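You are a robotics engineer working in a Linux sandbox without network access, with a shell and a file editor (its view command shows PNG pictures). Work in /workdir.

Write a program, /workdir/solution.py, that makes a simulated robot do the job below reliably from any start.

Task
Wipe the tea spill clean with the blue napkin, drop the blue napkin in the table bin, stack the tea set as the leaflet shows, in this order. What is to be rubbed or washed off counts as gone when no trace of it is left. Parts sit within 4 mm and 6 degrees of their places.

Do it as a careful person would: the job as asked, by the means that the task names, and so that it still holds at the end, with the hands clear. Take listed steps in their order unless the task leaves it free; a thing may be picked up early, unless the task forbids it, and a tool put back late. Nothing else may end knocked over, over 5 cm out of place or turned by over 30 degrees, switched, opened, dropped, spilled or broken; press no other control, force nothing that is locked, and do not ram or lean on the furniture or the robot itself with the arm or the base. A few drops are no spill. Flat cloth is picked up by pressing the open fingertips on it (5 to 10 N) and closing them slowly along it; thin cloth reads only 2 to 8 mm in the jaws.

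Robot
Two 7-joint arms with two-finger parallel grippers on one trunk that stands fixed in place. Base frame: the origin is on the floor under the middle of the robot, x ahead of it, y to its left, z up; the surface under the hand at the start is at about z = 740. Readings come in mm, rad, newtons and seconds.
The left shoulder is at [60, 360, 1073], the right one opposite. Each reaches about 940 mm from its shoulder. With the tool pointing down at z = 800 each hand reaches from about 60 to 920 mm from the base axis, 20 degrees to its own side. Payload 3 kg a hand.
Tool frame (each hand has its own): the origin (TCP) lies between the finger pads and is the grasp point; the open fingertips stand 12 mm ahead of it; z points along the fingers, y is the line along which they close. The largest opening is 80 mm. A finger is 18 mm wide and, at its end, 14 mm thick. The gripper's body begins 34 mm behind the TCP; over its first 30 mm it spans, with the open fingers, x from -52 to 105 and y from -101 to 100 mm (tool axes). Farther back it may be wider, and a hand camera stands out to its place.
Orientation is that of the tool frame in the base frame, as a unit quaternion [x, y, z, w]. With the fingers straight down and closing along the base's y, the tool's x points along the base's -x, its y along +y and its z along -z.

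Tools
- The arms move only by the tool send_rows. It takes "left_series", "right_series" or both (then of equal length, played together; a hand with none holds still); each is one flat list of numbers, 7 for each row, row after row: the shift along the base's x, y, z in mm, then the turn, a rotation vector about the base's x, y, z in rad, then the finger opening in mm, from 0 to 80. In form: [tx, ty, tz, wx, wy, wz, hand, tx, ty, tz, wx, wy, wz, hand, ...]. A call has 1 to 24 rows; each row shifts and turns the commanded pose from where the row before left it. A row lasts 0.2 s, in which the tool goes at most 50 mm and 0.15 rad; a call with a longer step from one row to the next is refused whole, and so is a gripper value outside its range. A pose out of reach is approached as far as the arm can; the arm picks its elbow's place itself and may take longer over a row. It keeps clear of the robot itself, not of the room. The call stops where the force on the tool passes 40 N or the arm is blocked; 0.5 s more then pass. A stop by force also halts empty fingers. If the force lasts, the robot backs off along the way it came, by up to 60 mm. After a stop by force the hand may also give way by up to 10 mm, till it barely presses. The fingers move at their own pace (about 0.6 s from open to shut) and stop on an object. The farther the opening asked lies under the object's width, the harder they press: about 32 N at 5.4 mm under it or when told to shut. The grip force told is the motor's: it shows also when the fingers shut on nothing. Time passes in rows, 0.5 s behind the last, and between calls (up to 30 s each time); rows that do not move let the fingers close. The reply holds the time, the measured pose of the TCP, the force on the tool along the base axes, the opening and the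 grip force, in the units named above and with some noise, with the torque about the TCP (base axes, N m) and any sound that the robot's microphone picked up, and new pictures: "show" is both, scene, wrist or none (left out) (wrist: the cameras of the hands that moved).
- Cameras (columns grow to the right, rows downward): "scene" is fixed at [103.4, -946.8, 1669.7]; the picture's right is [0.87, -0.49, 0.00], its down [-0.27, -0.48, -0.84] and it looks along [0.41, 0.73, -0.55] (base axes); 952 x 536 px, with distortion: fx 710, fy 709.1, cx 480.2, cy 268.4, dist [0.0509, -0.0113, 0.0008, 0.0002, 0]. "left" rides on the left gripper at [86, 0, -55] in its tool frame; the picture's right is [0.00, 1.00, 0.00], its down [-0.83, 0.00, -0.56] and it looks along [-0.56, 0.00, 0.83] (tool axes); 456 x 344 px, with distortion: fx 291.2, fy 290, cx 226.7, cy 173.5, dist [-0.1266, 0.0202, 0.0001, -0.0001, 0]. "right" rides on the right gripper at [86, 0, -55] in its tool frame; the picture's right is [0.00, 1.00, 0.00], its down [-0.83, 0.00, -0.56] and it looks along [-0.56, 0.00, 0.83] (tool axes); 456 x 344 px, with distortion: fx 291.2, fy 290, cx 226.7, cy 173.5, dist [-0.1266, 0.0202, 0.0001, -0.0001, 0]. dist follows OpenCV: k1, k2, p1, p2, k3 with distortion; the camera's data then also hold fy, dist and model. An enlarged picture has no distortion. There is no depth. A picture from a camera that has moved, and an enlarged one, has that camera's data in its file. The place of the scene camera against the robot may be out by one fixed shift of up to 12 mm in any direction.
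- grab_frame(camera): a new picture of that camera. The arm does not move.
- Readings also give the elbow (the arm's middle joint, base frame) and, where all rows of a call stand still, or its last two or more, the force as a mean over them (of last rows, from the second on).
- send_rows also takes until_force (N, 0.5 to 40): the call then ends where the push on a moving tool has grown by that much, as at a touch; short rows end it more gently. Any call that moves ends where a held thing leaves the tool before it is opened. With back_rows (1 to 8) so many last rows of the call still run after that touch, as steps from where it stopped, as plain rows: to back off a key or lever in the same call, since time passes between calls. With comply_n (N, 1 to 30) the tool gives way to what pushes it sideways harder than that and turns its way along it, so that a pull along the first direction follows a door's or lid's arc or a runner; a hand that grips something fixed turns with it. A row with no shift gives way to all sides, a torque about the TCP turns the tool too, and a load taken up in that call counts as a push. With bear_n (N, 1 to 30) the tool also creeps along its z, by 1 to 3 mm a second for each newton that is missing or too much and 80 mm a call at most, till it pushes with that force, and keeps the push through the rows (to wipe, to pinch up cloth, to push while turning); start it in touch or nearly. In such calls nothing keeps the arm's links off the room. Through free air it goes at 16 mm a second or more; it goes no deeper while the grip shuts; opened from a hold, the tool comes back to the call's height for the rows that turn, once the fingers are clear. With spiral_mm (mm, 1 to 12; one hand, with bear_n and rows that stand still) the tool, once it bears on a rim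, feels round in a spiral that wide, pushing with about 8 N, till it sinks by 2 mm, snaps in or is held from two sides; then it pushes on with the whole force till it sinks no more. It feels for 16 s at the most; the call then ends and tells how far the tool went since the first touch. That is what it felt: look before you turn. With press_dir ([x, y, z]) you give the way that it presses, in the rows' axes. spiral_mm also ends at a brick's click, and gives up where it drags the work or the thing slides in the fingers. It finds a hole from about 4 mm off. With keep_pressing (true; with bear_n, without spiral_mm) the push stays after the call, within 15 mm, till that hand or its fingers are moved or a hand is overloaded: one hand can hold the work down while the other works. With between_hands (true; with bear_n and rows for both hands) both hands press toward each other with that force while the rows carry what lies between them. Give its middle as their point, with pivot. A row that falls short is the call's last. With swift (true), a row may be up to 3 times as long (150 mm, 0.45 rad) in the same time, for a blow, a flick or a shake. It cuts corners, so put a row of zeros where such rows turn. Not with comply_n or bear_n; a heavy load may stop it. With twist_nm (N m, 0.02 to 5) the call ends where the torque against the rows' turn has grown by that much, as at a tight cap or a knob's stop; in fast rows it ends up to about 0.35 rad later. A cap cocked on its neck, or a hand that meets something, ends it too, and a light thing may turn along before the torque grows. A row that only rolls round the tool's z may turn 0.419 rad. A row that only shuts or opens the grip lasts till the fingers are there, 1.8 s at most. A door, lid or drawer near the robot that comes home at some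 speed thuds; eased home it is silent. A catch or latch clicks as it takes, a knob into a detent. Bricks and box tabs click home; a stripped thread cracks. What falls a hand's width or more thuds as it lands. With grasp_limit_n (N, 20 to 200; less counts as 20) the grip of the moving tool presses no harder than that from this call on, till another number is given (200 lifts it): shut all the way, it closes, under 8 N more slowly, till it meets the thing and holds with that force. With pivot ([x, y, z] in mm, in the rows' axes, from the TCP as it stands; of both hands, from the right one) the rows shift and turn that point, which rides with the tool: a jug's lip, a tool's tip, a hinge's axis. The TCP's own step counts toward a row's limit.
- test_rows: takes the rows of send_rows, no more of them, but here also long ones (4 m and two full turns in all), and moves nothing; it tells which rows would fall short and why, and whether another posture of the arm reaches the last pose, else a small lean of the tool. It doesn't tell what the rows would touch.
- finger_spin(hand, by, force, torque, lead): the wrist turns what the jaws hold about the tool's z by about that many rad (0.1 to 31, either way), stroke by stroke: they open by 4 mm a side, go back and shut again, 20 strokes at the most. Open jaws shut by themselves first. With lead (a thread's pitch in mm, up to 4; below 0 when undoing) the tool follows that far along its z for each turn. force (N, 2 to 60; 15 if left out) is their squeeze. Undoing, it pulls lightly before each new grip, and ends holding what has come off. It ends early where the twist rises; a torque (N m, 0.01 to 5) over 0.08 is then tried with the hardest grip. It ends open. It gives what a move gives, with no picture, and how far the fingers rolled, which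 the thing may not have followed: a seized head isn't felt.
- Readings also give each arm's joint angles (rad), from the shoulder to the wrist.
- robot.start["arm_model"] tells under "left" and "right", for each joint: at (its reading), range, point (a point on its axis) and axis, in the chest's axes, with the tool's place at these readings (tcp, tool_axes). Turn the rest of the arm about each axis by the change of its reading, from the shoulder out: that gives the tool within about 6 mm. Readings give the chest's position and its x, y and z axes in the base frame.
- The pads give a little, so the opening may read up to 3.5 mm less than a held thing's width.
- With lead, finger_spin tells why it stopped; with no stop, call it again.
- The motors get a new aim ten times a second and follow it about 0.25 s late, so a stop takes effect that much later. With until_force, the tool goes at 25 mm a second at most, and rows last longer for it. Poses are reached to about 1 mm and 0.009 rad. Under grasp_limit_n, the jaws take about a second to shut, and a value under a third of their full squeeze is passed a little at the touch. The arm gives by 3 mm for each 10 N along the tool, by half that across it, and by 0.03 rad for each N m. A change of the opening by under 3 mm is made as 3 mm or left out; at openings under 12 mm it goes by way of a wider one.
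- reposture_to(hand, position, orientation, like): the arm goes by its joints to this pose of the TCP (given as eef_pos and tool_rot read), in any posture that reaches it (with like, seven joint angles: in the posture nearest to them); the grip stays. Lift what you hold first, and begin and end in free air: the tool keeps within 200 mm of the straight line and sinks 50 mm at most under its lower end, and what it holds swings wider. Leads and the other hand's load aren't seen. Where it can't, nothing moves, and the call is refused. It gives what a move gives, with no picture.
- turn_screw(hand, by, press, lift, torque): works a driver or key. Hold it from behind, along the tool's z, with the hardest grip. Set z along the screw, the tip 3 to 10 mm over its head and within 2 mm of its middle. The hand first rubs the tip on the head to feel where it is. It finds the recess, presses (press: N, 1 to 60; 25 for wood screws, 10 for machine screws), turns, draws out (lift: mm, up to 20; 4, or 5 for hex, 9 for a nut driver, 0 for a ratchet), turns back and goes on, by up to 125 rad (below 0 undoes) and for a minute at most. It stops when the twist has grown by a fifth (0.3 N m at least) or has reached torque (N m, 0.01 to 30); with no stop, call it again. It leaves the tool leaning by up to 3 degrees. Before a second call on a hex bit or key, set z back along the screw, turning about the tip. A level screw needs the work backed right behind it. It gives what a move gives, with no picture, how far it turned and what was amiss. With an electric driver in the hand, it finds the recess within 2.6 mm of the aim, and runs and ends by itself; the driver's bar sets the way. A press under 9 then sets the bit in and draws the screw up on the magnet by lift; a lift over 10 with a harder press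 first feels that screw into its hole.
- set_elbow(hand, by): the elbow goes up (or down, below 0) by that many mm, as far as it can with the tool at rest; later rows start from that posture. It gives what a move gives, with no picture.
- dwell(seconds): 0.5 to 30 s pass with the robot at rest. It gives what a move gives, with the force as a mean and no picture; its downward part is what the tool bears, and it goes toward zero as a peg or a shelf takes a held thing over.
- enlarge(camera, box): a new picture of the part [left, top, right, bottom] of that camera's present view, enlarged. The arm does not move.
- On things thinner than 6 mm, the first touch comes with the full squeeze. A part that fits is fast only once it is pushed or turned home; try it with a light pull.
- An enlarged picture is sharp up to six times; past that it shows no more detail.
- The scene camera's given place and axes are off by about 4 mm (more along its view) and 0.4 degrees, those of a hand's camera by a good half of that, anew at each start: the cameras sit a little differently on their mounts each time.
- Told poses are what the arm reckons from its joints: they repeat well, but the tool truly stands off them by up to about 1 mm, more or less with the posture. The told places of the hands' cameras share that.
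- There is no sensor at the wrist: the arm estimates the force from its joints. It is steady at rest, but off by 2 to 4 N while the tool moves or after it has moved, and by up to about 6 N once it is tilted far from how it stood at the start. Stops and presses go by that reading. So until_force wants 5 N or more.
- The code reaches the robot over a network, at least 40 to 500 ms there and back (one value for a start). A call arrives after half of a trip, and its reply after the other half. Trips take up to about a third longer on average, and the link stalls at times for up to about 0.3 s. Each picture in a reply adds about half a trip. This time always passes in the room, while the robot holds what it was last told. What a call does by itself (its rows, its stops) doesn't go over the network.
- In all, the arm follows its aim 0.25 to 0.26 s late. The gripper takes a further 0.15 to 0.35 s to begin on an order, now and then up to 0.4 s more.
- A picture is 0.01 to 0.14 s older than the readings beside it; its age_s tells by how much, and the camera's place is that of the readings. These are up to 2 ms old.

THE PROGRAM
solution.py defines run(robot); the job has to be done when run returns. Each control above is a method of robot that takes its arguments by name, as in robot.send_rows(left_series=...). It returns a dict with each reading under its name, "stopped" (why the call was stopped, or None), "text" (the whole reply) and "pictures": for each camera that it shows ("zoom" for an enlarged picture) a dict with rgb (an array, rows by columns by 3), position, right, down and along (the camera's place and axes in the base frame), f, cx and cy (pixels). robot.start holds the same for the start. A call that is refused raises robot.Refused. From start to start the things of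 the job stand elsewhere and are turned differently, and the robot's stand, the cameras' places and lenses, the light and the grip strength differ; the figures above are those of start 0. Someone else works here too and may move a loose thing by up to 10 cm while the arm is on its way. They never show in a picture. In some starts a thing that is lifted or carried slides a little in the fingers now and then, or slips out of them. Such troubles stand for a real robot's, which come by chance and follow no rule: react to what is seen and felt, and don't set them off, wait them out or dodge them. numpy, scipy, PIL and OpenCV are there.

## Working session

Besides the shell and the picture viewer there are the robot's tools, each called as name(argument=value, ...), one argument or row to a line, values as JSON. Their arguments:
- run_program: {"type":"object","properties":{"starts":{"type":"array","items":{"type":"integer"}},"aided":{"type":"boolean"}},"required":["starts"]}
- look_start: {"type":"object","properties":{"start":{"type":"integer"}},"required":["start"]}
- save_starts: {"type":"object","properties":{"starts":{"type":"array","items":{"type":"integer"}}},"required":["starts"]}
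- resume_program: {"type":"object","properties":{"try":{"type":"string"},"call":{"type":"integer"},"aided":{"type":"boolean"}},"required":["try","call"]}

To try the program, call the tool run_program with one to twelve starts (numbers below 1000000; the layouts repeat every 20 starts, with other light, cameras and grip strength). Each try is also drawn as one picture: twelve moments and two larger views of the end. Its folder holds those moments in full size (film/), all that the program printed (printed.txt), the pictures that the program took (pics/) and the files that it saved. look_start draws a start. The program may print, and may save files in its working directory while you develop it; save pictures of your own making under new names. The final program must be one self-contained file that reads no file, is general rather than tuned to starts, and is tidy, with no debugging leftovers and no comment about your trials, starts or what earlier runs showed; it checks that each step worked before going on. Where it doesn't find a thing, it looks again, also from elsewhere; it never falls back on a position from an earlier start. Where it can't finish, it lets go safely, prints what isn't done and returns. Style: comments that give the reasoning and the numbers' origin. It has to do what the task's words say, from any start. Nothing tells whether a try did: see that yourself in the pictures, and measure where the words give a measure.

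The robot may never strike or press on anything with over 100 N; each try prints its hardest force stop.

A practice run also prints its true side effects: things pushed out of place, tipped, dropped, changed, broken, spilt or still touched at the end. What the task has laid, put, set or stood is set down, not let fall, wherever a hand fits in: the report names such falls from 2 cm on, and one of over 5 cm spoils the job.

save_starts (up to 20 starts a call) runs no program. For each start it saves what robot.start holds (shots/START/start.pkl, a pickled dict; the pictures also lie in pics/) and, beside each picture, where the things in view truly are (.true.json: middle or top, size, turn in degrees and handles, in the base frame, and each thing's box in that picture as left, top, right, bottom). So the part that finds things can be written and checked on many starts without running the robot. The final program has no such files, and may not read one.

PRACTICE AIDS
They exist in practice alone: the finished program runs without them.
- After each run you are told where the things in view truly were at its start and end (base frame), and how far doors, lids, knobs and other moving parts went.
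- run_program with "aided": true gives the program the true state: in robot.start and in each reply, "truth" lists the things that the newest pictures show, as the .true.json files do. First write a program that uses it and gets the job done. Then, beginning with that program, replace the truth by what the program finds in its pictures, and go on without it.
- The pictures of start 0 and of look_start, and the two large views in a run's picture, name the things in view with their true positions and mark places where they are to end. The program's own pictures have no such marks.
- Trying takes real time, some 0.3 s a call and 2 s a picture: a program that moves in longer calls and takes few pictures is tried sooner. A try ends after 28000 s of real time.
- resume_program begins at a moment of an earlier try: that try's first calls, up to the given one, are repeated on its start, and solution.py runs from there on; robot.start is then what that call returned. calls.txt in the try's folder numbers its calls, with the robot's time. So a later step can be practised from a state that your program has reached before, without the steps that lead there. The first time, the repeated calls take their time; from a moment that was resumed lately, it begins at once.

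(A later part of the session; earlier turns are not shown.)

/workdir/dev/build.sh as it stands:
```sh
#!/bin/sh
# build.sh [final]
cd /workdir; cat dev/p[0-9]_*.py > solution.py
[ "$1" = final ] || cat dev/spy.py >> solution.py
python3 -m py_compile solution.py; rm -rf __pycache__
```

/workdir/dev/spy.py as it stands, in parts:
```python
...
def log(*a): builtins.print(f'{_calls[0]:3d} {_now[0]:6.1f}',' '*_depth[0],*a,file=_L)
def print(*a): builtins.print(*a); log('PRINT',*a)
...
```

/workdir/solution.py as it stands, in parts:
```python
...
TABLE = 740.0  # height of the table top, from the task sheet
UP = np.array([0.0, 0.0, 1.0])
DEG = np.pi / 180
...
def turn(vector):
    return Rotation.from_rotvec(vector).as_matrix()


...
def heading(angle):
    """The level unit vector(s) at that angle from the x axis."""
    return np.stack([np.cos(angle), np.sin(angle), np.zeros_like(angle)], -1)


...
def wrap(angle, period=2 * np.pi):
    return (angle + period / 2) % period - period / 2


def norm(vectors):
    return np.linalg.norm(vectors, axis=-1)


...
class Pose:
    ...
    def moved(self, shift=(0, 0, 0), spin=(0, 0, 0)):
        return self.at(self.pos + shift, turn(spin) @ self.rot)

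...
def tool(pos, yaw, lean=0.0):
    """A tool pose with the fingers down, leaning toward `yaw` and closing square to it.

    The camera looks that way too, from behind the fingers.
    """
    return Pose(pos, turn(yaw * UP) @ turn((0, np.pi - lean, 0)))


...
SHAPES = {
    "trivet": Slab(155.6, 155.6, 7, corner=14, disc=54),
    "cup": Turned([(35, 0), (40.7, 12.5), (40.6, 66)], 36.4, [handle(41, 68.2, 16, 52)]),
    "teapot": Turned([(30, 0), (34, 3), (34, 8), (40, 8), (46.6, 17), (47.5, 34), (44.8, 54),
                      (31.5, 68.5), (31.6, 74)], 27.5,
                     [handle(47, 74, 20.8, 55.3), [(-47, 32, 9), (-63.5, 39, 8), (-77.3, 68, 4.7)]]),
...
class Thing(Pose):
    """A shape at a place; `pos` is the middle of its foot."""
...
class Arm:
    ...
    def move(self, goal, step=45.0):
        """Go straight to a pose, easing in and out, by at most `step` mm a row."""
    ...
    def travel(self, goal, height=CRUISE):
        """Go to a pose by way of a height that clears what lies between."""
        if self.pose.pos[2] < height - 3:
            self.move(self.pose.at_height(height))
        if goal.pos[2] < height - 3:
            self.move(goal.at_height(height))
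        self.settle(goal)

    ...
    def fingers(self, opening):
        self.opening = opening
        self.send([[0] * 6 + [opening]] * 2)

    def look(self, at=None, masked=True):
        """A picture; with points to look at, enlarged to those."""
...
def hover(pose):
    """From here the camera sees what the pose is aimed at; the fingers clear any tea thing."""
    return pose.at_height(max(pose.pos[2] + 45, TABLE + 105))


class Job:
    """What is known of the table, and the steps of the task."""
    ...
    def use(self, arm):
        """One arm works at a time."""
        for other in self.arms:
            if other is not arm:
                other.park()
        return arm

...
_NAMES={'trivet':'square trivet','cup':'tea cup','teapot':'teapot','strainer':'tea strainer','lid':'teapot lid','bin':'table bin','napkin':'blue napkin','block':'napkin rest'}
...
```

```bash
cd /workdir; for s in 1 2; do echo == $s; grep -n -B22 -A8 "left the tool" runs/013_start$s/log.txt | head -42 | cut -d- -f2- | cut -c1-190; done
```

```text
== 1
268  453.5     lower 887.99 3
269  455.1         . w 27.5 0.0 z 887.8 F [0.4, 0.2, -0.9]
269  455.1      = False [780.7   6.7 887.8] F[0.4, 0.2, -0.9] cpu 0.0
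269  455.1     lower 878.49 1.50
270  457.2         . w 27.5 0.1 z 878.8 F [1.4, 0.6, -1.5]
270  457.2      = False [780.8   7.  878.8] F[1.4, 0.6, -1.5] cpu 0.0
270  457.2     let_go left
274  462.7    inspect #38 teapot 5
274  462.7     = teapot[780.6   6.2 803.4] y-84.6 t0.0 sup 0.76 true [781.2   7. ] z[804.0, 878.0] yaw -85.0 tilt 0 cpu 0.2
274  462.7   stack_part strainer
274  462.7    choose [1028]
278  469.6     = cost 4.4 right [ 593.3 -258.   806.6] y27 l7 -> [780.6   6.2 892. ] y34 l7  cpu 0.0
282  476.2    inspect #39 teapot
282  476.2     = teapot[781.9   7.1 803.7] y-84.9 t0.0 sup 0.83 true [781.2   7. ] z[804.0, 878.0] yaw -85.0 tilt 0 cpu 0.3
282  476.2    take right strainer [ 593.3 -258.   806.6] y27 l7
287  483.1     inspect #40 strainer
287  483.1      = strainer[ 592.8 -258.7  740.4] y-10.6 t0.0 sup 0.82 true [ 594. -258.] z[740.0, 802.0] yaw 7.0 tilt 0 cpu 0.0
290  486.6     lower 806.96 4
291  488.7      = False [ 593.4 -258.9  808.2] F[0.6, -0.9, 0.2] cpu 0.0
292  490.6     =  w 60.2 intool [ 8.  -0.6 67.4] cpu 0.1
292  490.6    carry right strainer[781.9   7.1 825.7] y4.5 t0.0
293  492.3        . w 16.7 0.0 z 908.7 F [1.0, -1.1, 1.6]
307:293  492.3       ! send_rows stopped in row 5 (right hand): the held thing left the tool; the commanded pose is now the measured one
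308:293  492.3  PRINT Trying to stack the tea set: stopped in row 5 (right hand): the held thing left the tool; the commanded pose is now the measured one
293  492.3  make_safe
294  493.3   let_go right
299  500.2  survey
315  521.4   take_stock (#41, #42, #43, #44)
315  521.4    = (strainer) draped False tea 0pts 
              bin[898.2 274.8 740. ] y4.0 t0.0 true [900. 274.] z[740.0, 840.0] yaw 5.0 tilt 0
              trivet[780.3   3.  739.2] y4.5 t0.0 true [780.   3.] z[740.0, 747.0] yaw -86.0 tilt 0
              cup[779.8   5.7 747.1] y-86.5 t0.0 true [780.3   6.8] z[747.0, 813.0] yaw -81.0 tilt 0
== 2
248  410.8         . w 27.3 0.0 z 887.7 F [1.9, -0.7, -2.1]
248  410.8      = False [777.3 -50.  887.7] F[1.9, -0.7, -2.1] cpu 0.0
248  410.8     lower 877.65 1.50
249  412.9         . w 27.3 0.0 z 877.9 F [0.7, -0.8, -2.9]
249  412.9      = False [777.7 -50.  877.9] F[0.7, -0.8, -2.9] cpu 0.0
249  412.9     let_go right
253  417.4    inspect #37 teapot 5
253  417.4     = teapot[778.  -50.6 803.7] y-91.0 t0.0 sup 0.71 true [777. -51.] z[804.0, 878.0] yaw -91.0 tilt 0 cpu 0.3
253  417.4   stack_part strainer
253  417.4    choose [1558]
254  417.4     = cost 3.3 right [ 610.7 -342.3  806.6] y35 l7 -> [778.  -50.6 892.3] y59 l7  cpu 0.0
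259  422.7    inspect #38 teapot
259  422.7     = teapot[778.4 -50.4 803.7] y-90.8 t0.0 sup 0.71 true [777. -51.] z[804.0, 878.0] yaw -91.0 tilt 0 cpu 0.3
259  422.7    take right strainer [ 610.7 -342.3  806.6] y35 l7
264  429.8     inspect #39 strainer
264  429.8      = strainer[ 611.6 -343.3  740.3] y-19.6 t0.0 sup 0.82 true [ 612. -343.] z[740.0, 802.0] yaw -14.0 tilt 0 cpu 0.0
267  433.3     lower 806.92 4
268  435.3      = False [ 611.1 -343.5  806.9] F[0.1, 0.2, -0.3] cpu 0.0
269  437.3     =  w 60.9 intool [ 7.2  0.3 66.3] cpu 0.1
269  437.3    carry right strainer[778.4 -50.4 825.7] y14.2 t0.0
270  438.9        truth moved teapot lid [669.0, -245.0, 756.0] -> [674.0, -240.0, 756.0] -11.0 0
270  438.9        . w 10.9 0.1 z 900.5 F [-0.9, -1.1, -2.3]
278:270  438.9       ! send_rows stopped in row 5 (right hand): the held thing left the tool; the commanded pose is now the measured one
279:270  438.9  PRINT Trying to stack the tea set: stopped in row 5 (right hand): the held thing left the tool; the commanded pose is now the measured one
270  438.9  make_safe
271  440.0     ! send_rows heard: thud
271  440.0   let_go right
272  441.6       truth moved tea strainer [421.0, -270.0, 51.0] -> [716.0, 243.0, 32.0] -136.0 178
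272  441.6      ! send_rows heard: thud, thud
276  446.6  survey
292  469.0   take_stock (#40, #41, #42, #43)
292  469.0    = (strainer) draped False tea 0pts 
```

```bash
cd /workdir; for s in 7; do echo == $s; sed -n '/stack_part lid/,$p' runs/013_start$s/log.txt | grep -v "^         \|lower\|choose\|carry\|set_down" | cut -c1-170 | head -90; done
```

```text
== 7
195  336.1   stack_part lid
199  342.9     = cost 4.4 left [ 641.5 -129.8  772.6] y-55 l7 -> [791.5  10.9 911.1] y-31 l7  cpu 0.0
203  349.6    inspect #30 strainer
203  349.6     = strainer[792.4  10.1 826.4] y16.8 t0.0 sup 0.86 true [792.  10.] z[826.0, 888.0] yaw 45.0 tilt 0 cpu 0.1
203  349.6    take left lid [ 641.5 -129.8  772.6] y-55 l7
208  355.9     inspect #31 lid
208  355.9      = lid[ 641.8 -131.4  740.5] y4.7 t0.0 sup 0.82 true [ 642. -131.] z[740.0, 773.0] yaw 6.0 tilt 0 cpu 0.0
212  362.1      = False [ 642.1 -131.5  772.9] F[1.1, -0.7, 2.7] cpu 0.0
213  363.5     =  w 16.7 intool [ 4.3 -0.4 32.2] cpu 0.1
214  365.8        . w 16.7 29.9 z 941.5 F [1.5, -0.1, -2.6]
215  368.2        . w 16.7 29.9 z 940.1 F [-2.2, -0.1, -1.1]
216  369.5        . w 16.7 29.7 z 936.3 F [0.8, 2.0, 1.8]
217  370.3        . w 16.7 30.3 z 936.3 F [-0.3, 0.8, -1.4]
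217  370.3     = lid[792.4  10.1 903.4] y28.7 t0.0  cpu 0.0
218  370.3    see_load left #32
218  370.3     =  lid[793.1   8.8 903.7] y28.2 t7.6 intool [ 2.3 -1.1 32.5] sup 0.70 w 16.7 true [791.  11.] z[903.0, 937.0] yaw 30.0 tilt 0 cpu 0.3
219  374.7       . w 16.7 30.2 z 936.0 F [-0.7, 1.1, -1.8]
220  375.6       . w 16.7 29.7 z 935.7 F [-0.8, 1.0, -1.8]
220  375.6      ! send_rows left hand out of reach, approached as far as the arm can: row 1 (row 1: the arm is stretched; short by 7.0 mm and 0.035 rad)
221  377.4         . w 16.7 29.7 z 920.4 F [-1.3, -0.1, 1.2]
221  377.4      = False [790.7  10.6 920.4] F[-1.3, -0.1, 1.2] cpu 0.0
222  379.4         . w 16.7 30.0 z 918.9 F [1.2, 0.4, 0.2]
222  379.4      = True [790.8  10.7 918.9] F[1.2, 0.4, 0.2] cpu 0.0
222  379.4  PRINT Trying to stack the tea set: the lid touched 7 mm too high
222  379.4  make_safe
223  380.6       . w 16.7 29.8 z 941.4 F [-0.1, 0.1, -0.4]
224  383.1       . w 16.7 30.4 z 941.8 F [0.2, 2.0, 0.4]
225  385.4       . w 16.7 29.8 z 786.9 F [-0.5, 2.2, -0.2]
226  386.2       . w 16.7 29.6 z 787.9 F [-0.2, 0.9, -1.1]
226  386.2    = lid[ 641.8 -131.4  755. ] y4.7 t0.0  cpu 0.0
227  387.5        . w 16.7 29.3 z 780.7 F [1.3, 0.2, 0.3]
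227  387.5     = False [ 643.2 -133.9  780.7] F[1.3, 0.2, 0.3] cpu 0.0
228  389.8        . w 16.7 30.7 z 776.1 F [-1.0, 1.7, 1.6]
228  389.8     = True [ 643.9 -134.   776.1] F[-1.0, 1.7, 1.6] cpu 0.0
228  389.8    let_go left
229  391.2        truth moved teapot lid [642.0, -131.0, 760.0] -> [644.0, -130.0, 756.0] 7.0 0
234  399.2  survey
248  416.6   take_stock (#33, #34, #35, #36)
248  416.6    = () draped False tea 0pts 
248  416.6  stack
248  416.6   stack_part lid
251  421.6     = cost 4.5 left [ 642.2 -132.   773.1] y-55 l7 -> [792.4  10.1 912. ] y-31 l7  cpu 0.0
254  426.8    inspect #37 strainer
254  426.8     = strainer[790.8  10.1 826.4] y17.1 t0.0 sup 0.87 true [791.  11.] z[826.0, 888.0] yaw 45.0 tilt 0 cpu 0.1
254  426.8    take left lid [ 642.2 -132.   773.1] y-55 l7
258  431.7     inspect #38 lid
258  431.7      = lid[ 643.7 -130.7  740.4] y4.9 t0.0 sup 0.84 true [ 644. -130.] z[740.0, 773.0] yaw 7.0 tilt 0 cpu 0.0
262  437.6      = False [ 644.4 -131.1  772.6] F[0.6, 0.6, 2.1] cpu 0.0
263  439.1     =  w 16.7 intool [ 4.4 -0.  32.3] cpu 0.1
264  440.9        . w 0.0 23.7 z 901.5 F [1.1, 0.7, 1.9]
264  440.9       ! send_rows stopped in row 6 (left hand): the held thing left the tool; the commanded pose is now the measured one
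264  440.9  PRINT Trying to stack the tea set: stopped in row 6 (left hand): the held thing left the tool; the commanded pose is now the measured one
264  440.9  make_safe
264  440.9   let_go left
270  449.4  survey
284  466.8   take_stock (#39, #40, #41, #42)
284  466.8    = () draped False tea 0pts 
284  466.8  stack
284  466.8   stack_part lid
287  472.2     = cost 4.4 left [ 633.2 -138.5  772.6] y-45 l7 -> [790.8  10.1 912. ] y-31 l7  cpu 0.0
290  477.3    inspect #43 strainer
290  477.3     = strainer[791.2  10.1 826.6] y17.1 t0.0 sup 0.87 true [791.  11.] z[826.0, 888.0] yaw 45.0 tilt 0 cpu 0.1
290  477.3    take left lid [ 633.2 -138.5  772.6] y-45 l7
294  482.3     inspect #44 lid
294  482.3      = lid[ 633.4 -140.2  740.5] y-0.0 t0.0 sup 0.83 true [ 633. -139.] z[740.0, 773.0] yaw 9.0 tilt 0 cpu 0.0
298  488.2      = False [ 633.4 -140.2  773. ] F[-0.6, -0.4, 2.5] cpu 0.0
299  489.9     =  w 16.7 intool [ 4.   0.1 32.4] cpu 0.1
300  491.3        . w 0.0 22.1 z 868.6 F [-2.5, -0.9, -0.7]
300  491.3       ! send_rows stopped in row 5 (left hand): the held thing left the tool; the commanded pose is now the measured one
300  491.3  PRINT Trying to stack the tea set: stopped in row 5 (left hand): the held thing left the tool; the commanded pose is now the measured one
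300  491.3  make_safe
300  491.3   let_go left
306  500.3  survey
320  519.5   take_stock (#45, #46, #47, #48)
320  519.5    = () draped False tea 0pts 
320  519.5  stack
320  519.5   stack_part lid
323  525.7     = cost 4.4 left [ 639.3 -134.8  772.6] y-51 l7 -> [791.2  10.1 912.2] y-31 l7  cpu 0.0
326  530.8    inspect #49 strainer
326  530.8     = strainer[790.5  10.5 827.1] y22.9 t0.0 sup 0.88 true [791.  11.] z[826.0, 888.0] yaw 45.0 tilt 0 cpu 0.1
326  530.8    take left lid [ 639.3 -134.8  772.6] y-51 l7
330  535.7     inspect #50 lid
330  535.7      = lid[ 639.1 -136.7  740.4] y-5.9 t0.0 sup 0.84 true [ 639. -136.] z[740.0, 773.0] yaw 5.0 tilt 0 cpu 0.0
334  541.9      = False [ 639.5 -136.4  772.1] F[0.4, 0.4, 1.4] cpu 0.0
335  543.8     =  w 16.7 intool [ 4.1 -0.4 31.6] cpu 0.1
336  546.1        . w 16.7 29.9 z 941.7 F [-0.9, 0.2, -2.2]
337  548.8        . w 16.7 29.7 z 940.5 F [0.0, -0.1, -0.4]
338  550.0        . w 16.7 29.8 z 935.3 F [-0.7, 2.0, 0.5]
339  550.9        . w 16.7 29.7 z 936.0 F [-2.6, 1.9, 0.2]
339  550.9     = lid[790.5  10.5 904.1] y13.7 t0.0  cpu 0.0
```

```bash
cd /workdir; for s in 0 5 6 1; do echo == $s; sed -n '/stack_part cup/,$p' runs/013_start$s/log.txt | grep "sup 0\|= cost\|truth moved\|PRINT\|= True\|!" | sed 's/ cpu.*//; s/  */ /g; s/intool//' | cut -d' ' -f3- | cut -c1-170 | head -22; done
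```

```text
== 0
= cost 2.1 left [620.6 -79.9 806.1] y-15 l-7 -> [783.6 55.6 813.1] y-170 l-7 
= trivet[784.5 58.4 740. ] y84.9 t0.0 sup 0.87 true [785. 57.] z[740.0, 747.0] yaw -95.0 tilt 0
= cup[621.2 -80. 739.3] y59.7 t0.0 sup 0.85 true [622.5 -79.7] z[740.0, 806.0] yaw 60.0 tilt 0
= cup[782.4 60.6 761.9] y-95.4 t0.3  [-9.3 -1.6 65.3] sup 0.78 w 43.4 true [782.5 58.9] z[763.0, 829.0] yaw -95.0 tilt 0
= cup[785.1 58.3 746.8] y-95.8 t0.0 sup 0.85 true [785.8 56.9] z[747.0, 813.0] yaw -96.0 tilt 0
= cost 4.4 right [ 773.6 -151.3 815.2] y114 l14 -> [785.1 58.3 880. ] y25 l14 
= cup[786.2 56.2 745.9] y-95.3 t0.0 sup 0.86 true [785.8 56.9] z[747.0, 813.0] yaw -96.0 tilt 0
= teapot[ 776.5 -150.1 738.5] y-5.6 t0.0 sup 0.85 true [ 776. -150.2] z[740.0, 814.0] yaw -5.0 tilt 0
= teapot[785.4 56.8 826.1] y-94.4 t1.4  [17.5 1.1 73.8] sup 0.76 w 28.3 true [785.8 56. ] z[826.0, 904.0] yaw -95.0 tilt 1
= teapot[786.4 56.3 803.2] y-95.4 t0.0 sup 0.85 true [786.8 56. ] z[804.0, 878.0] yaw -96.0 tilt 0
= cost 6.7 right [ 711.3 -308.9 807.7] y24 l14 -> [786.4 56.3 892.9] y40 l14 
= teapot[786.8 56.2 803.1] y-95.5 t0.0 sup 0.83 true [786.8 56. ] z[804.0, 878.0] yaw -96.0 tilt 0
= strainer[ 712.8 -309. 738.4] y-5.9 t0.0 sup 0.91 true [ 712. -309.] z[740.0, 802.0] yaw -23.0 tilt 0
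= strainer[786.4 54.4 892.8] y11.2 t0.4  [17.3 -1. 64.6] sup 0.86 w 61.0 true [787. 56.] z[894.0, 956.0] yaw -7.0 tilt 0
= strainer[788. 57. 824.8] y9.8 t0.0 sup 0.89 true [788. 57.] z[826.0, 888.0] yaw -9.0 tilt 0
= cost 3.0 left [ 553.7 -153.4 772.6] y-60 l7 -> [788. 57. 910.4] y-35 l7 
= strainer[787. 56.4 826.2] y9.7 t0.0 sup 0.86 true [788. 57.] z[826.0, 888.0] yaw -9.0 tilt 0
= lid[ 552.2 -153.5 740.2] y-0.1 t0.0 sup 0.82 true [ 554. -153.] z[740.0, 773.0] yaw 137.0 tilt 0
= lid[788.8 56.4 902.6] y24.9 t7.2  [ 2.7 -0.1 33.2] sup 0.62 w 16.5 true [788. 58.] z[902.0, 936.0] yaw 162.0 tilt 0
= lid[788. 55.3 879.8] y25.2 t0.0 sup 0.68 true [789. 56.] z[880.0, 913.0] yaw 162.0 tilt 0
PRINT Done.
== 5
= cost 2.4 left [ 580.4 -140.6 806.1] y-86 l-7 -> [801.1 67.9 813.1] y-156 l-7 
= trivet[801.9 66.3 739.1] y9.0 t0.0 sup 0.87 true [803. 68.] z[740.0, 747.0] yaw -81.0 tilt 0
= cup[ 580.2 -140.4 739.3] y-10.8 t0.0 sup 0.81 true [ 580.3 -139.8] z[740.0, 806.0] yaw -11.0 tilt 0
= cup[803.1 65.1 760.5] y-80.7 t0.5  [-8. 1.1 66. ] sup 0.79 w 42.9 true [803. 66.7] z[762.0, 828.0] yaw -80.0 tilt 0
= cup[802.5 64.6 746.3] y-82.7 t0.0 sup 0.86 true [803.9 65.9] z[747.0, 813.0] yaw -83.0 tilt 0
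= cost 8.1 right [ 733.9 -133.3 816.2] y147 l21 -> [802.5 64.6 880.5] y9 l21 
= cup[804. 66.1 747.4] y-82.7 t0.0 sup 0.84 true [803.9 65.9] z[747.0, 813.0] yaw -83.0 tilt 0
= teapot[ 732.5 -132.2 740.1] y57.7 t0.0 sup 0.82 true [ 734.1 -133.3] z[740.0, 814.0] yaw 58.0 tilt 0
= teapot[802.4 66.4 827. ] y-81.3 t0.3  [28.7 0.6 70.7] sup 0.82 w 27.8 true [802.3 66. ] z[827.0, 902.0] yaw -81.0 tilt 0
= teapot[803.5 66.5 804.3] y-81.4 t0.0 sup 0.81 true [803.3 66. ] z[804.0, 878.0] yaw -81.0 tilt 0
= cost 4.6 left [ 582.7 -243.6 806.6] y-47 l7 -> [803.5 66.5 892.9] y-21 l7 
= teapot[803.6 66. 803.5] y-81.6 t0.0 sup 0.82 true [803.3 66. ] z[804.0, 878.0] yaw -81.0 tilt 0
= strainer[ 583.3 -243.7 739. ] y-2.1 t0.0 sup 0.88 true [ 583. -243.] z[740.0, 802.0] yaw -44.0 tilt 0
= strainer[800.6 66.1 893.2] y26.7 t0.4  [10.8 -0.3 65.2] sup 0.81 w 61.0 true [802. 66.] z[894.0, 956.0] yaw -18.0 tilt 0
= strainer[805.5 65.9 825.1] y23.6 t0.0 sup 0.88 true [805. 66.] z[826.0, 888.0] yaw -21.0 tilt 0
= cost 3.8 left [582.3 -35.7 772.6] y-45 l7 -> [805.5 65.9 910.7] y-21 l7 
= strainer[805.4 66. 825.4] y23.6 t0.0 sup 0.87 true [805. 66.] z[826.0, 888.0] yaw -21.0 tilt 0
= lid[581.9 -36.1 739.6] y-1.8 t0.0 sup 0.80 true [581. -35.] z[740.0, 773.0] yaw -12.0 tilt 0
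= lid[804.1 65.9 901.4] y25.8 t2.1  [ 6.1 -0.1 32.9] sup 0.72 w 16.5 true [805. 66.] z[902.0, 935.0] yaw 14.0 tilt 0
= lid[807.2 64.9 879.1] y24.1 t0.0 sup 0.71 true [807. 65.] z[880.0, 913.0] yaw 12.0 tilt 0
PRINT Done.
== 6
= cost 4.0 right [ 580.7 -359.7 807.2] y78 l14 -> [781.6 46.5 814.2] y24 l14 
= trivet[782.3 47. 739.9] y84.1 t0.0 sup 0.86 true [782. 47.] z[740.0, 747.0] yaw -96.0 tilt 0
= cup[ 579.9 -359.8 740. ] y-41.8 t0.0 sup 0.84 true [ 581.4 -360.6] z[740.0, 806.0] yaw -42.0 tilt 0
= cup[782.1 46.7 761.3] y-94.4 t0.1  [16.9 -0.3 65.6] sup 0.63 w 42.6 true [781.5 45.9] z[762.0, 828.0] yaw -95.0 tilt 0
= cup[782.3 46.7 746.9] y-95.8 t0.0 sup 0.85 true [781.8 45.9] z[747.0, 813.0] yaw -96.0 tilt 0
= cost 3.6 right [ 737.4 -185.2 815.2] y43 l14 -> [782.3 46.7 880.1] y39 l14 
= cup[782.4 47.1 747.4] y-95.4 t0.0 sup 0.77 true [781.8 45.9] z[747.0, 813.0] yaw -96.0 tilt 0
= teapot[ 736.4 -184.4 739.7] y-92.8 t0.0 sup 0.83 true [ 736.9 -185. ] z[740.0, 814.0] yaw -93.0 tilt 0
= teapot[781.5 46.8 828.4] y-95.9 t0.6  [17.9 1.2 72.8] sup 0.66 w 27.7 true [781.8 46. ] z[828.0, 903.0] yaw -96.0 tilt 0
= teapot[783.8 45.3 804.5] y-104.7 t0.0 sup 0.71 true [783.5 44.1] z[804.0, 878.0] yaw -104.0 tilt 0
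= cost 0.6 left [783.8 45.3 878.5] y-45 l7 -> [782.4 47.1 879.5] y-36 l7 
= teapot[784.5 44.6 803.3] y-103.9 t0.0 sup 0.81 true [783.5 44.1] z[804.0, 878.0] yaw -104.0 tilt 0
= teapot[781.2 47.2 828.1] y-95.8 t0.4  [ 9.7 -0.6 73.4] sup 0.76 w 28.1 true [780.8 47. ] z[829.0, 904.0] yaw -96.0 tilt 0
= teapot[782.8 46.9 803.3] y-95.2 t0.0 sup 0.81 true [782.8 46. ] z[804.0, 878.0] yaw -95.0 tilt 0
= cost 5.1 left [ 599. -249.8 806.6] y-62 l7 -> [782.8 46.9 891.9] y-36 l7 
= teapot[782.9 46.5 803.3] y-95.3 t0.0 sup 0.79 true [782.8 46. ] z[804.0, 878.0] yaw -95.0 tilt 0
= strainer[ 598.9 -249.6 738.8] y-1.6 t0.0 sup 0.90 true [ 598. -249.] z[740.0, 802.0] yaw -46.0 tilt 0
= strainer[780.9 48.2 893.5] y24.2 t0.4  [10.4 -0.3 65.2] sup 0.65 w 60.8 true [782. 47.] z[894.0, 956.0] yaw -20.0 tilt 0
= strainer[784.7 45.3 825.2] y24.4 t0.0 sup 0.88 true [784. 45.] z[826.0, 888.0] yaw -20.0 tilt 0
= cost 3.1 left [ 607. -104.8 772.6] y-49 l7 -> [784.7 45.3 910.8] y-36 l7 
= strainer[784.4 45.2 825.3] y24.3 t0.0 sup 0.86 true [784. 45.] z[826.0, 888.0] yaw -20.0 tilt 0
= lid[ 606.2 -104.1 739.5] y-3.9 t0.0 sup 0.83 true [ 605. -104.] z[740.0, 773.0] yaw -30.0 tilt 0
== 1
= cost 1.9 right [ 580.1 -361.5 806.1] y71 l7 -> [777.7 2.9 813.1] y35 l7 
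= trivet[780.3 3. 739.2] y4.5 t0.0 sup 0.86 true [780. 3.] z[740.0, 747.0] yaw -86.0 tilt 0
= cup[ 581.2 -361.6 739.4] y-48.7 t0.0 sup 0.84 true [ 579.8 -362.2] z[740.0, 806.0] yaw -49.0 tilt 0
= cup[779.5 1.7 760.4] y-85.3 t0.2  [ 9. 0.2 66.4] sup 0.63 w 42.5 true [779.8 1. ] z[762.0, 828.0] yaw -86.0 tilt 0
= cup[780.1 3.6 746.2] y-85.7 t0.0 sup 0.78 true [779.8 3. ] z[747.0, 813.0] yaw -86.0 tilt 0
= cost 3.1 right [ 750.1 -237.2 814.1] y13 l-7 -> [780.1 3.6 878.3] y169 l-7 
= cup[779.8 5.7 747.1] y-86.5 t0.0 sup 0.83 true [779.8 3. ] z[747.0, 813.0] yaw -86.0 tilt 0
= teapot[ 751.4 -237.2 739.5] y118.7 t0.0 sup 0.90 true [ 751. -237.3] z[740.0, 814.0] yaw 119.0 tilt 0
= teapot[780.4 8.2 827.8] y-84.8 t0.4  [-7.4 -2. 74.1] sup 0.76 w 27.5 true [780.2 6. ] z[828.0, 903.0] yaw -85.0 tilt 0
truth moved tea cup [781.0, -14.0, 780.0] -> [781.0, -10.0, 780.0] -77.0 0
truth moved teapot [779.0, 6.0, 841.0] -> [776.0, 8.0, 841.0] -76.0 0
= teapot[777. 8.3 803.7] y-75.5 t0.0 sup 0.85 true [776.5 6.1] z[804.0, 878.0] yaw -76.0 tilt 0
= cost 1.9 left [777. 8.3 877.8] y-31 l7 -> [779.8 5.7 879.2] y-41 l7 
= teapot[775.6 5.6 803.4] y-75.7 t0.0 sup 0.75 true [776.5 6.1] z[804.0, 878.0] yaw -76.0 tilt 0
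= teapot[778.3 3.9 827.9] y-84.6 t0.6  [10.2 -1.4 74. ] sup 0.70 w 27.9 true [780.2 5. ] z[829.0, 903.0] yaw -85.0 tilt 0
= True [781.9 6.6 886. ] F[1.2, 0.5, 2.9]
PRINT Trying to stack the tea set: the teapot touched 6 mm too high
= cost 1.9 left [775.5 5.4 877.5] y-31 l7 -> [779.8 5.7 879.2] y-41 l7 
= teapot[776.1 5.7 803.2] y-76.1 t0.0 sup 0.76 true [777.5 6.1] z[804.0, 878.0] yaw -76.0 tilt 0
= teapot[779.1 4.2 828.2] y-84.7 t0.3  [ 9.2 -1.2 73. ] sup 0.68 w 27.9 true [780.2 5. ] z[829.0, 904.0] yaw -85.0 tilt 0
truth moved teapot [783.0, 7.0, 848.0] -> [779.0, 8.0, 841.0] -92.0 0
= teapot[777.8 5.7 803.3] y-92.2 t0.0 sup 0.75 true [778.9 6. ] z[804.0, 878.0] yaw -92.0 tilt 0
```

```bash
cd /workdir; for s in 1 10 7; do echo == $s; grep -v "truth moved" runs/012_start$s/log.txt | sed 's/  */ /g' | cut -d' ' -f3- | cut -c1-100 | head -32; done; sed -n '/stack_part teapot/,$p' runs/013_start6/log.txt | sed -n '24,36p' | cut -c1-150; sed -n '/stack_part teapot/,$p' runs/013_start1/log.txt | sed -n '24,38p' | cut -c1-150
```

```text
== 1
12.1 in w 13.9 F[0.5, -1.3, 2.3] [673.0, -299.0, 777.0] yaw 118.0 tilt 0
13.8 open 21 w 21.1 F[-0.1, -2.0, 1.6] [673.0, -299.0, 777.0] yaw 118.0 tilt 0
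15.7 open 24 w 24.1 F[-0.1, -2.0, 1.6] [673.0, -299.0, 777.0] yaw 118.0 tilt 0
16.9 open 27 w 27.2 F[-0.1, -2.0, 1.5] [673.0, -299.0, 777.0] yaw 118.0 tilt 0
18.8 open 30 w 30.3 F[0.0, -2.0, 1.5] [673.0, -299.0, 777.0] yaw 118.0 tilt 0
20.6 open 33 w 33.0 F[0.0, -1.9, 1.5] [673.0, -299.0, 777.0] yaw 118.0 tilt 0
22.3 open 45 w 45.2 F[0.4, -1.2, 1.5] [673.0, -299.0, 777.0] yaw 118.0 tilt 0
29.8 up w 45.2 F[0.9, -1.2, 0.1] [673.0, -299.0, 777.0] yaw 118.0 tilt 0
32.3 down w 45.2 F[0.2, 1.0, 1.5] [673.0, -299.0, 777.0] yaw 118.0 tilt 0
34.0 close 26 w 26.2 F[-0.1, -0.2, 1.0] [673.0, -299.0, 777.0] yaw 118.0 tilt 0
35.5 close 22 w 22.1 F[-0.1, -0.2, 1.1] [673.0, -299.0, 777.0] yaw 118.0 tilt 0
37.2 close 18 w 18.0 F[-0.2, -0.3, 1.0] [673.0, -299.0, 777.0] yaw 118.0 tilt 0
38.7 close 14 w 13.9 F[-0.1, -0.2, 1.0] [673.0, -299.0, 777.0] yaw 118.0 tilt 0
40.8 out w 13.9 F[0.1, -0.9, 0.8] [673.0, -299.0, 777.0] yaw 118.0 tilt 0
46.9 in w 13.9 F[1.4, -0.1, 0.3] [673.0, -299.0, 777.0] yaw 118.0 tilt 0
53.0 open 45 w 30.3 F[1.8, 0.4, 0.5] [673.0, -299.0, 777.0] yaw 118.0 tilt 1
60.5 up w 30.6 F[0.5, -0.8, -2.4] [673.0, -299.0, 817.0] yaw 118.0 tilt 1
63.1 down w 30.6 F[0.4, -1.6, -1.2] [673.0, -299.0, 777.0] yaw 118.0 tilt 1
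65.4 close 26 w 24.1 F[0.2, -2.3, 1.0] [676.0, -298.0, 777.0] yaw 107.0 tilt 0
67.3 close 22 w 22.4 F[0.7, -1.1, 1.1] [676.0, -298.0, 777.0] yaw 108.0 tilt 0
69.5 close 18 w 17.7 F[0.7, -1.4, 0.9] [676.0, -298.0, 777.0] yaw 108.0 tilt 0
71.3 close 14 w 13.9 F[0.7, -1.4, 0.9] [676.0, -298.0, 777.0] yaw 108.0 tilt 0
73.2 out w 13.9 F[0.7, -0.3, 0.5] [676.0, -298.0, 777.0] yaw 108.0 tilt 0
79.9 in w 13.9 F[0.4, -1.2, 0.0] [676.0, -298.0, 777.0] yaw 108.0 tilt 0
86.0 open 45 w 30.3 F[-0.5, -1.3, 0.1] [676.0, -298.0, 777.0] yaw 109.0 tilt 0
93.4 up w 30.6 F[0.8, 0.6, -3.2] [677.0, -298.0, 817.0] yaw 109.0 tilt 0
95.9 down w 30.6 F[1.1, -1.7, 2.4] [676.0, -298.0, 777.0] yaw 109.0 tilt 0
97.9 close 6 w 6.8 F[-0.1, -1.1, 0.5] [680.0, -301.0, 777.0] yaw 119.0 tilt 0
100.0 out w 6.8 F[1.1, -0.6, 0.2] [680.0, -301.0, 777.0] yaw 119.0 tilt 0
100.0 cpu 1.6669103
== 10
11.4 in w 14.1 F[1.0, 1.7, 2.4] [809.0, -88.0, 777.0] yaw -126.0 tilt 0
12.8 open 21 w 21.1 F[0.7, 1.7, 2.4] [809.0, -88.0, 777.0] yaw -126.0 tilt 0
14.6 open 24 w 24.2 F[0.4, 1.7, 2.3] [809.0, -88.0, 777.0] yaw -126.0 tilt 0
15.9 open 27 w 27.0 F[0.6, 1.9, 2.2] [809.0, -88.0, 777.0] yaw -126.0 tilt 0
17.6 open 30 w 30.1 F[0.7, 1.8, 2.5] [809.0, -88.0, 777.0] yaw -126.0 tilt 0
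18.9 open 33 w 33.1 F[0.6, 1.7, 2.0] [809.0, -88.0, 777.0] yaw -126.0 tilt 0
20.7 open 45 w 45.1 F[0.6, 1.7, 2.3] [809.0, -88.0, 777.0] yaw -126.0 tilt 0
28.1 up w 45.1 F[0.9, 1.1, 1.5] [809.0, -88.0, 777.0] yaw -126.0 tilt 0
30.5 down w 45.1 F[0.2, 1.0, 1.8] [809.0, -88.0, 777.0] yaw -126.0 tilt 0
32.2 close 26 w 26.1 F[0.4, 1.9, 1.8] [809.0, -88.0, 777.0] yaw -126.0 tilt 0
33.9 close 22 w 22.1 F[0.3, 1.7, 1.8] [809.0, -88.0, 777.0] yaw -126.0 tilt 0
35.5 close 18 w 18.1 F[0.4, 1.7, 1.8] [809.0, -88.0, 777.0] yaw -126.0 tilt 0
37.2 close 14 w 14.1 F[0.5, 1.9, 1.6] [809.0, -88.0, 777.0] yaw -126.0 tilt 0
39.3 out w 14.1 F[0.5, 0.7, 0.8] [809.0, -88.0, 777.0] yaw -126.0 tilt 0
45.2 in w 14.1 F[-0.5, 1.7, 2.6] [809.0, -88.0, 777.0] yaw -126.0 tilt 0
51.3 open 45 w 30.7 F[-0.3, 0.6, 0.3] [809.0, -88.0, 777.0] yaw -125.0 tilt 0
58.7 up w 31.0 F[0.0, 1.4, -0.5] [808.0, -88.0, 818.0] yaw -125.0 tilt 1
61.2 down w 31.0 F[0.8, 1.2, 0.3] [809.0, -88.0, 777.0] yaw -125.0 tilt 0
62.8 close 26 w 25.3 F[1.1, 1.1, 1.2] [809.0, -88.0, 777.0] yaw -126.0 tilt 0
64.5 close 22 w 22.2 F[0.7, 1.3, 1.4] [809.0, -88.0, 777.0] yaw -126.0 tilt 0
66.2 close 18 w 18.2 F[0.6, 1.2, 1.2] [809.0, -88.0, 777.0] yaw -126.0 tilt 0
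67.6 close 14 w 14.2 F[0.8, 1.2, 1.4] [809.0, -88.0, 777.0] yaw -126.0 tilt 0
69.7 out w 14.2 F[0.0, 1.3, 1.9] [809.0, -88.0, 777.0] yaw -126.0 tilt 0
76.2 in w 14.2 F[0.2, 1.0, 2.2] [809.0, -88.0, 777.0] yaw -126.0 tilt 0
82.3 open 45 w 29.8 F[-0.7, 0.6, 0.5] [811.0, -89.0, 777.0] yaw -126.0 tilt 0
89.5 up w 30.1 F[0.1, 0.0, -2.0] [811.0, -89.0, 817.0] yaw -125.0 tilt 0
92.7 down w 30.1 F[1.0, 1.8, 3.1] [811.0, -89.0, 777.0] yaw -126.0 tilt 0
95.8 close 6 w 5.9 F[0.4, 0.7, -0.3] [810.0, -88.0, 777.0] yaw -125.0 tilt 0
97.7 out w 5.9 F[-0.5, 1.1, 0.8] [810.0, -88.0, 777.0] yaw -125.0 tilt 0
97.7 cpu 1.608507308
== 7
12.1 in w 14.1 F[0.4, 0.2, 1.3] [611.0, 67.0, 773.0] yaw 115.0 tilt 0
13.8 open 42 w 41.0 F[1.1, 1.0, 1.8] [611.0, 67.0, 773.0] yaw 115.0 tilt 0
20.0 open 53 w 44.9 F[0.6, 0.4, 1.8] [611.0, 67.0, 773.0] yaw 115.0 tilt 0
27.3 up w 44.9 F[0.3, 1.0, -0.5] [612.0, 66.0, 812.0] yaw 115.0 tilt 0
29.9 down w 44.9 F[-0.9, 1.3, 4.1] [612.0, 67.0, 773.0] yaw 115.0 tilt 0
31.7 close 30 w 30.0 F[0.3, 1.4, 1.4] [612.0, 67.0, 773.0] yaw 115.0 tilt 0
33.8 out w 30.0 F[-0.5, -0.3, -0.8] [612.0, 67.0, 773.0] yaw 115.0 tilt 0
40.3 in w 13.9 F[2.1, 0.1, 0.9] [612.0, 67.0, 773.0] yaw 115.0 tilt 0
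46.4 open 53 w 44.2 F[1.9, -0.4, 0.2] [612.0, 67.0, 773.0] yaw 115.0 tilt 0
54.0 up w 44.4 F[1.4, 0.3, -1.8] [613.0, 67.0, 814.0] yaw 115.0 tilt 0
56.5 down w 44.2 F[-0.2, 2.0, -0.2] [612.0, 68.0, 773.0] yaw 115.0 tilt 0
58.6 close 30 w 30.2 F[0.5, 0.4, 0.7] [612.0, 68.0, 773.0] yaw 115.0 tilt 0
60.7 out w 30.2 F[0.8, 0.4, -1.1] [612.0, 68.0, 773.0] yaw 115.0 tilt 0
68.0 in w 14.3 F[-2.1, -1.0, 1.9] [612.0, 68.0, 773.0] yaw 115.0 tilt 0
74.1 open 53 w 44.9 F[-2.6, -1.0, 1.6] [612.0, 68.0, 773.0] yaw 115.0 tilt 0
81.6 up w 44.9 F[0.4, 2.2, -1.6] [613.0, 68.0, 813.0] yaw 115.0 tilt 0
84.1 down w 44.9 F[0.2, 1.3, 0.4] [612.0, 68.0, 773.0] yaw 115.0 tilt 0
86.6 close 6 w 6.0 F[0.2, 1.6, 0.5] [612.0, 68.0, 773.0] yaw 115.0 tilt 0
88.5 out w 6.0 F[-0.2, -0.3, -0.6] [612.0, 68.0, 773.0] yaw 115.0 tilt 0
88.5 cpu 1.31386498
170  339.7         . w 27.7 0.0 z 888.1 F [-0.4, 3.5, -1.8]
170  339.7      = False [783.   46.1 888.1] F[-0.4, 3.5, -1.8] cpu 0.0
170  339.7     lower 878.85 1.50
171  342.0         . w 27.7 0.1 z 878.9 F [1.7, 2.1, -1.6]
171  342.0      = False [782.9  46.4 878.9] F[1.7, 2.1, -1.6] cpu 0.0
171  342.0     let_go right
175  347.9    inspect #26 teapot 5
175  347.9     = teapot[783.8  45.3 804.5] y-104.7 t0.0 sup 0.71 true [783.5  44.1] z[804.0, 878.0] yaw -104.0 tilt 0 cpu 0.2
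175  347.9   stack_part teapot
175  347.9    choose [91]
179  356.1     = cost 0.6 left [783.8  45.3 878.5] y-45 l7 -> [782.4  47.1 879.5] y-36 l7  cpu 0.0
179  356.1    take left teapot [783.8  45.3 878.5] y-45 l7
183  363.5     inspect #27 teapot
171  303.4     lower 887.54 3
172  305.0         . w 27.5 0.1 z 887.5 F [-0.1, 0.2, -1.1]
172  305.0      = False [778.3   3.6 887.5] F[-0.1, 0.2, -1.1] cpu 0.0
172  305.0     lower 878.04 1.50
173  307.1         . w 27.5 0.0 z 878.3 F [-0.1, -0.4, -1.8]
173  307.1      = False [777.8   4.  878.3] F[-0.1, -0.4, -1.8] cpu 0.0
173  307.1     let_go right
174  308.5         truth moved tea cup [781.0, -14.0, 780.0] -> [781.0, -10.0, 780.0] -77.0 0
174  308.5         truth moved teapot [779.0, 6.0, 841.0] -> [776.0, 8.0, 841.0] -76.0 0
177  312.1    inspect #26 teapot 5
177  312.1     = teapot[777.    8.3 803.7] y-75.5 t0.0 sup 0.85 true [776.5   6.1] z[804.0, 878.0] yaw -76.0 tilt 0 cpu 0.2
177  312.1   stack_part teapot
177  312.1    choose [84]
181  320.2     = cost 1.9 left [777.    8.3 877.8] y-31 l7 -> [779.8   5.7 879.2] y-41 l7  cpu 0.0
181  320.2    take left teapot [777.    8.3 877.8] y-31 l7
```

```bash
cd /workdir; cat > tmp/tw.py <<'E'
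import re,glob
for f in sorted(glob.glob('runs/013_*/log.txt')):
    L=open(f).read().split('\n'); cur=None
    for l in L:
        m=re.search(r' take (\w+) (cup|teapot) .* y(-?\d+) l(-?\d+)',l)
        if m: cur=dict(n=m[2],ty=int(m[3]),lean=m[4],st=0); continue
        if not cur: continue
        m=re.search(r' '+cur['n']+r'\[.*true \[(.*?)\] z\[(.*?),.* yaw (\S+)',l)
        if m:
            if cur['st']==0: cur['rel']=(cur['ty']-float(m[3]))%30; cur['st']=1
            elif cur['st']==1 and 'intool' in l: cur['y']=float(m[3]); cur['w']=re.search(r' w (\S+)',l)[1]; cur['st']=2
            elif cur['st']==2:
                print(f[5:-8],cur['n'],'rel',cur['rel'],'lean',cur['lean'],'w',cur['w'],'twist',float(m[3])-cur['y']); cur=None
E
python3 tmp/tw.py | sort -k2,2 -k4,4n; for s in 5 6 12; do grep " in \| out " runs/012_start$s/log.txt | sed 's/.*\] \[/[/' | tr '\n' ' '; echo; done
```

```text
013_start1 cup rel 0.0 lean 7 w 42.5 twist 0.0
013_start4 cup rel 0.0 lean 0 w 42.8 twist 0.0
013_start4 cup rel 0.0 lean 7 w 42.6 twist 0.0
013_start6 cup rel 0.0 lean 14 w 42.6 twist -1.0
013_start9 cup rel 0.0 lean 7 w 42.4 twist 1.0
013_start9 cup rel 0.0 lean 7 w 42.5 twist 0.0
013_start3 cup rel 1.0 lean 0 w 42.7 twist -1.0
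013_start9 cup rel 1.0 lean 7 w 42.5 twist 1.0
013_start0 cup rel 14.0 lean 0 w 43.1 twist -1.0
013_start0 cup rel 15.0 lean -7 w 43.4 twist -1.0
013_start1 cup rel 15.0 lean 0 w 43.2 twist -5.0
013_start2 cup rel 15.0 lean 0 w 42.6 twist 2.0
013_start2 cup rel 15.0 lean 14 w 42.6 twist 0.0
013_start3 cup rel 15.0 lean 7 w 43.1 twist 0.0
013_start5 cup rel 15.0 lean -7 w 42.9 twist -3.0
013_start5 cup rel 15.0 lean 0 w 42.7 twist 0.0
013_start6 cup rel 15.0 lean 0 w 42.9 twist 0.0
013_start8 cup rel 15.0 lean 0 w 43.5 twist -1.0
013_start9 cup rel 16.0 lean 0 w 42.4 twist -1.0
013_start7 cup rel 21.0 lean 7 w 42.6 twist 1.0
013_start1 teapot rel 0.0 lean 7 w 27.5 twist 1.0
013_start2 teapot rel 0.0 lean 7 w 27.3 twist -1.0
013_start3 teapot rel 0.0 lean 21 w 28.1 twist -5.0
013_start4 teapot rel 0.0 lean 7 w 27.8 twist -2.0
013_start7 teapot rel 0.0 lean -14 w 28.0 twist 0.0
013_start9 teapot rel 0.0 lean -7 w 27.6 twist 0.0
013_start1 teapot rel 14.0 lean -7 w 27.5 twist 9.0
013_start1 teapot rel 15.0 lean 7 w 27.9 twist -7.0
013_start1 teapot rel 15.0 lean 7 w 27.9 twist 9.0
013_start3 teapot rel 15.0 lean 0 w 28.2 twist -1.0
013_start6 teapot rel 16.0 lean 14 w 27.7 twist -8.0
013_start0 teapot rel 29.0 lean 14 w 28.3 twist -1.0
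013_start5 teapot rel 29.0 lean 21 w 27.8 twist 0.0
013_start6 teapot rel 29.0 lean 7 w 28.1 twist 1.0
[733.0, -135.0, 777.0] yaw 58.0 tilt 0 [733.0, -136.0, 777.0] yaw 59.0 tilt 0 [733.0, -136.0, 777.0] yaw 59.0 tilt 0 [734.0, -135.0, 777.0] yaw 58.0 tilt 0 [734.0, -135.0, 777.0] yaw 58.0 tilt 0 [734.0, -134.0, 777.0] yaw 59.0 tilt 0 
[826.0, -184.0, 777.0] yaw -93.0 tilt 0 [826.0, -184.0, 777.0] yaw -93.0 tilt 0 [826.0, -184.0, 777.0] yaw -93.0 tilt 0 [826.0, -184.0, 777.0] yaw -94.0 tilt 0 [826.0, -184.0, 777.0] yaw -94.0 tilt 0 [827.0, -185.0, 777.0] yaw -91.0 tilt 0 
[610.0, 146.0, 773.0] yaw -85.0 tilt 0 [611.0, 146.0, 773.0] yaw -85.0 tilt 0 [611.0, 146.0, 773.0] yaw -85.0 tilt 0 [607.0, 143.0, 773.0] yaw -92.0 tilt 0 [607.0, 143.0, 773.0] yaw -92.0 tilt 0 [608.0, 142.0, 773.0] yaw -92.0 tilt 0 
```

```bash
cd /workdir
cat dev/truth.py; python3 - <<'E'
import json,glob
d={}
for s in range(20):
    for f in glob.glob(f'/workdir/shots/{s}/**/*scene*.true.json',recursive=True):
        T=json.load(open(f)); T=T if isinstance(T,list) else T.get('things')
        d[s]=[tuple(t['centre'][:2]) for t in T if t['name']=='teapot'][0]
print(d)
open('/workdir/tmp/ids.py','w').write('_IDS=%r\n'%{v:k for k,v in d.items()})
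E
cat > tmp/exp.py <<'E'

def _run(robot):
    job=Job(robot); L,R=job.arms
    def thing(n):
        t=_T[_NAMES[n]]; c=np.array(t['centre'])+{'cup':-17,'teapot':2}.get(n,0)*heading(t['yaw']*DEG); c[2]=t['foot_top_z'][0]; x=Thing(n,c,turn(t['yaw']*DEG*UP)); x.t=t['tilt']; return x
    k=_IDS[tuple(_T['teapot']['centre'][:2])]
    name,enter,hold={0:('cup',28,43),1:('teapot',14,27),2:('strainer',6,20),3:('teapot',14,28.5),4:('cup',28,44.5),5:('teapot',14,30),6:('teapot',14,33),
       7:('strainer',6,22),8:('strainer',12,25),9:('cup',28,46),10:('teapot',21,30),11:('cup',28,48)}[k]
    arm=job.use(R); rng=np.random.default_rng(k)
    arm.travel(hover(tool(thing(name).pos+60*UP,0))); arm.look(); robot.dwell(seconds=2); arm.look()
    arm.travel(hover(tool(thing(name).pos+60*UP,0)),0); arm.look(); arm.fingers(enter)
    for lean in (0,10,21):
        out=[]
        for rel in np.arange(0,60,7.5):
            t=thing(name); h=SHAPES[name].height
            yaw=wrap(t.yaw,30*DEG)+rel*DEG
            p=tool(t.pos*(1,1,0)+(TABLE+h-1+9*np.sin(lean*DEG))*UP+rng.normal(size=3)*(.7,.7,.5),yaw,lean*DEG)
            arm.travel(p.moved(22*UP),0); arm.move(p,12); arm.fingers(hold); w=arm.width
            arm.move(p.moved(30*UP),20); a=thing(name); up=a.pos[2]-TABLE
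            arm.move(p.moved(-1*UP),12); a=thing(name)
            arm.fingers(enter); arm.move(p.moved(22*UP),15); b=thing(name)
            out.append(f'{rel:.0f}:w{w} up{up:.0f} tw{wrap(b.yaw-a.yaw)/DEG:.0f} sh{norm(b.pos-a.pos):.0f}')
        log('RES',name,enter,hold,'lean',lean,' | '.join(out))
E
dev/build.sh; cat tmp/ids.py tmp/exp.py >> solution.py
```

```text
import json,pickle,glob
def truth(i):
    T={}
    for c in ('scene','right','left'):
        for t in json.load(open(f'/workdir/shots/{i}/pics/000_{c}.true.json'))['things']:
            T[t['name']]=t
    return T
def start(i): return pickle.load(open(f'/workdir/shots/{i}/start.pkl','rb'))
{0: (774.0, -150.0), 1: (752.0, -239.0), 2: (789.0, -254.0), 3: (731.0, -148.0), 4: (780.0, -174.0), 5: (733.0, -135.0), 6: (737.0, -183.0), 7: (754.0, -289.0), 8: (797.0, -300.0), 9: (775.0, -300.0), 10: (744.0, -144.0), 11: (778.0, -112.0), 12: (739.0, -151.0), 13: (757.0, -323.0), 14: (704.0, -57.0), 15: (736.0, -337.0), 16: (734.0, -284.0), 17: (758.0, -161.0), 18: (708.0, -254.0), 19: (748.0, -273.0)}
```

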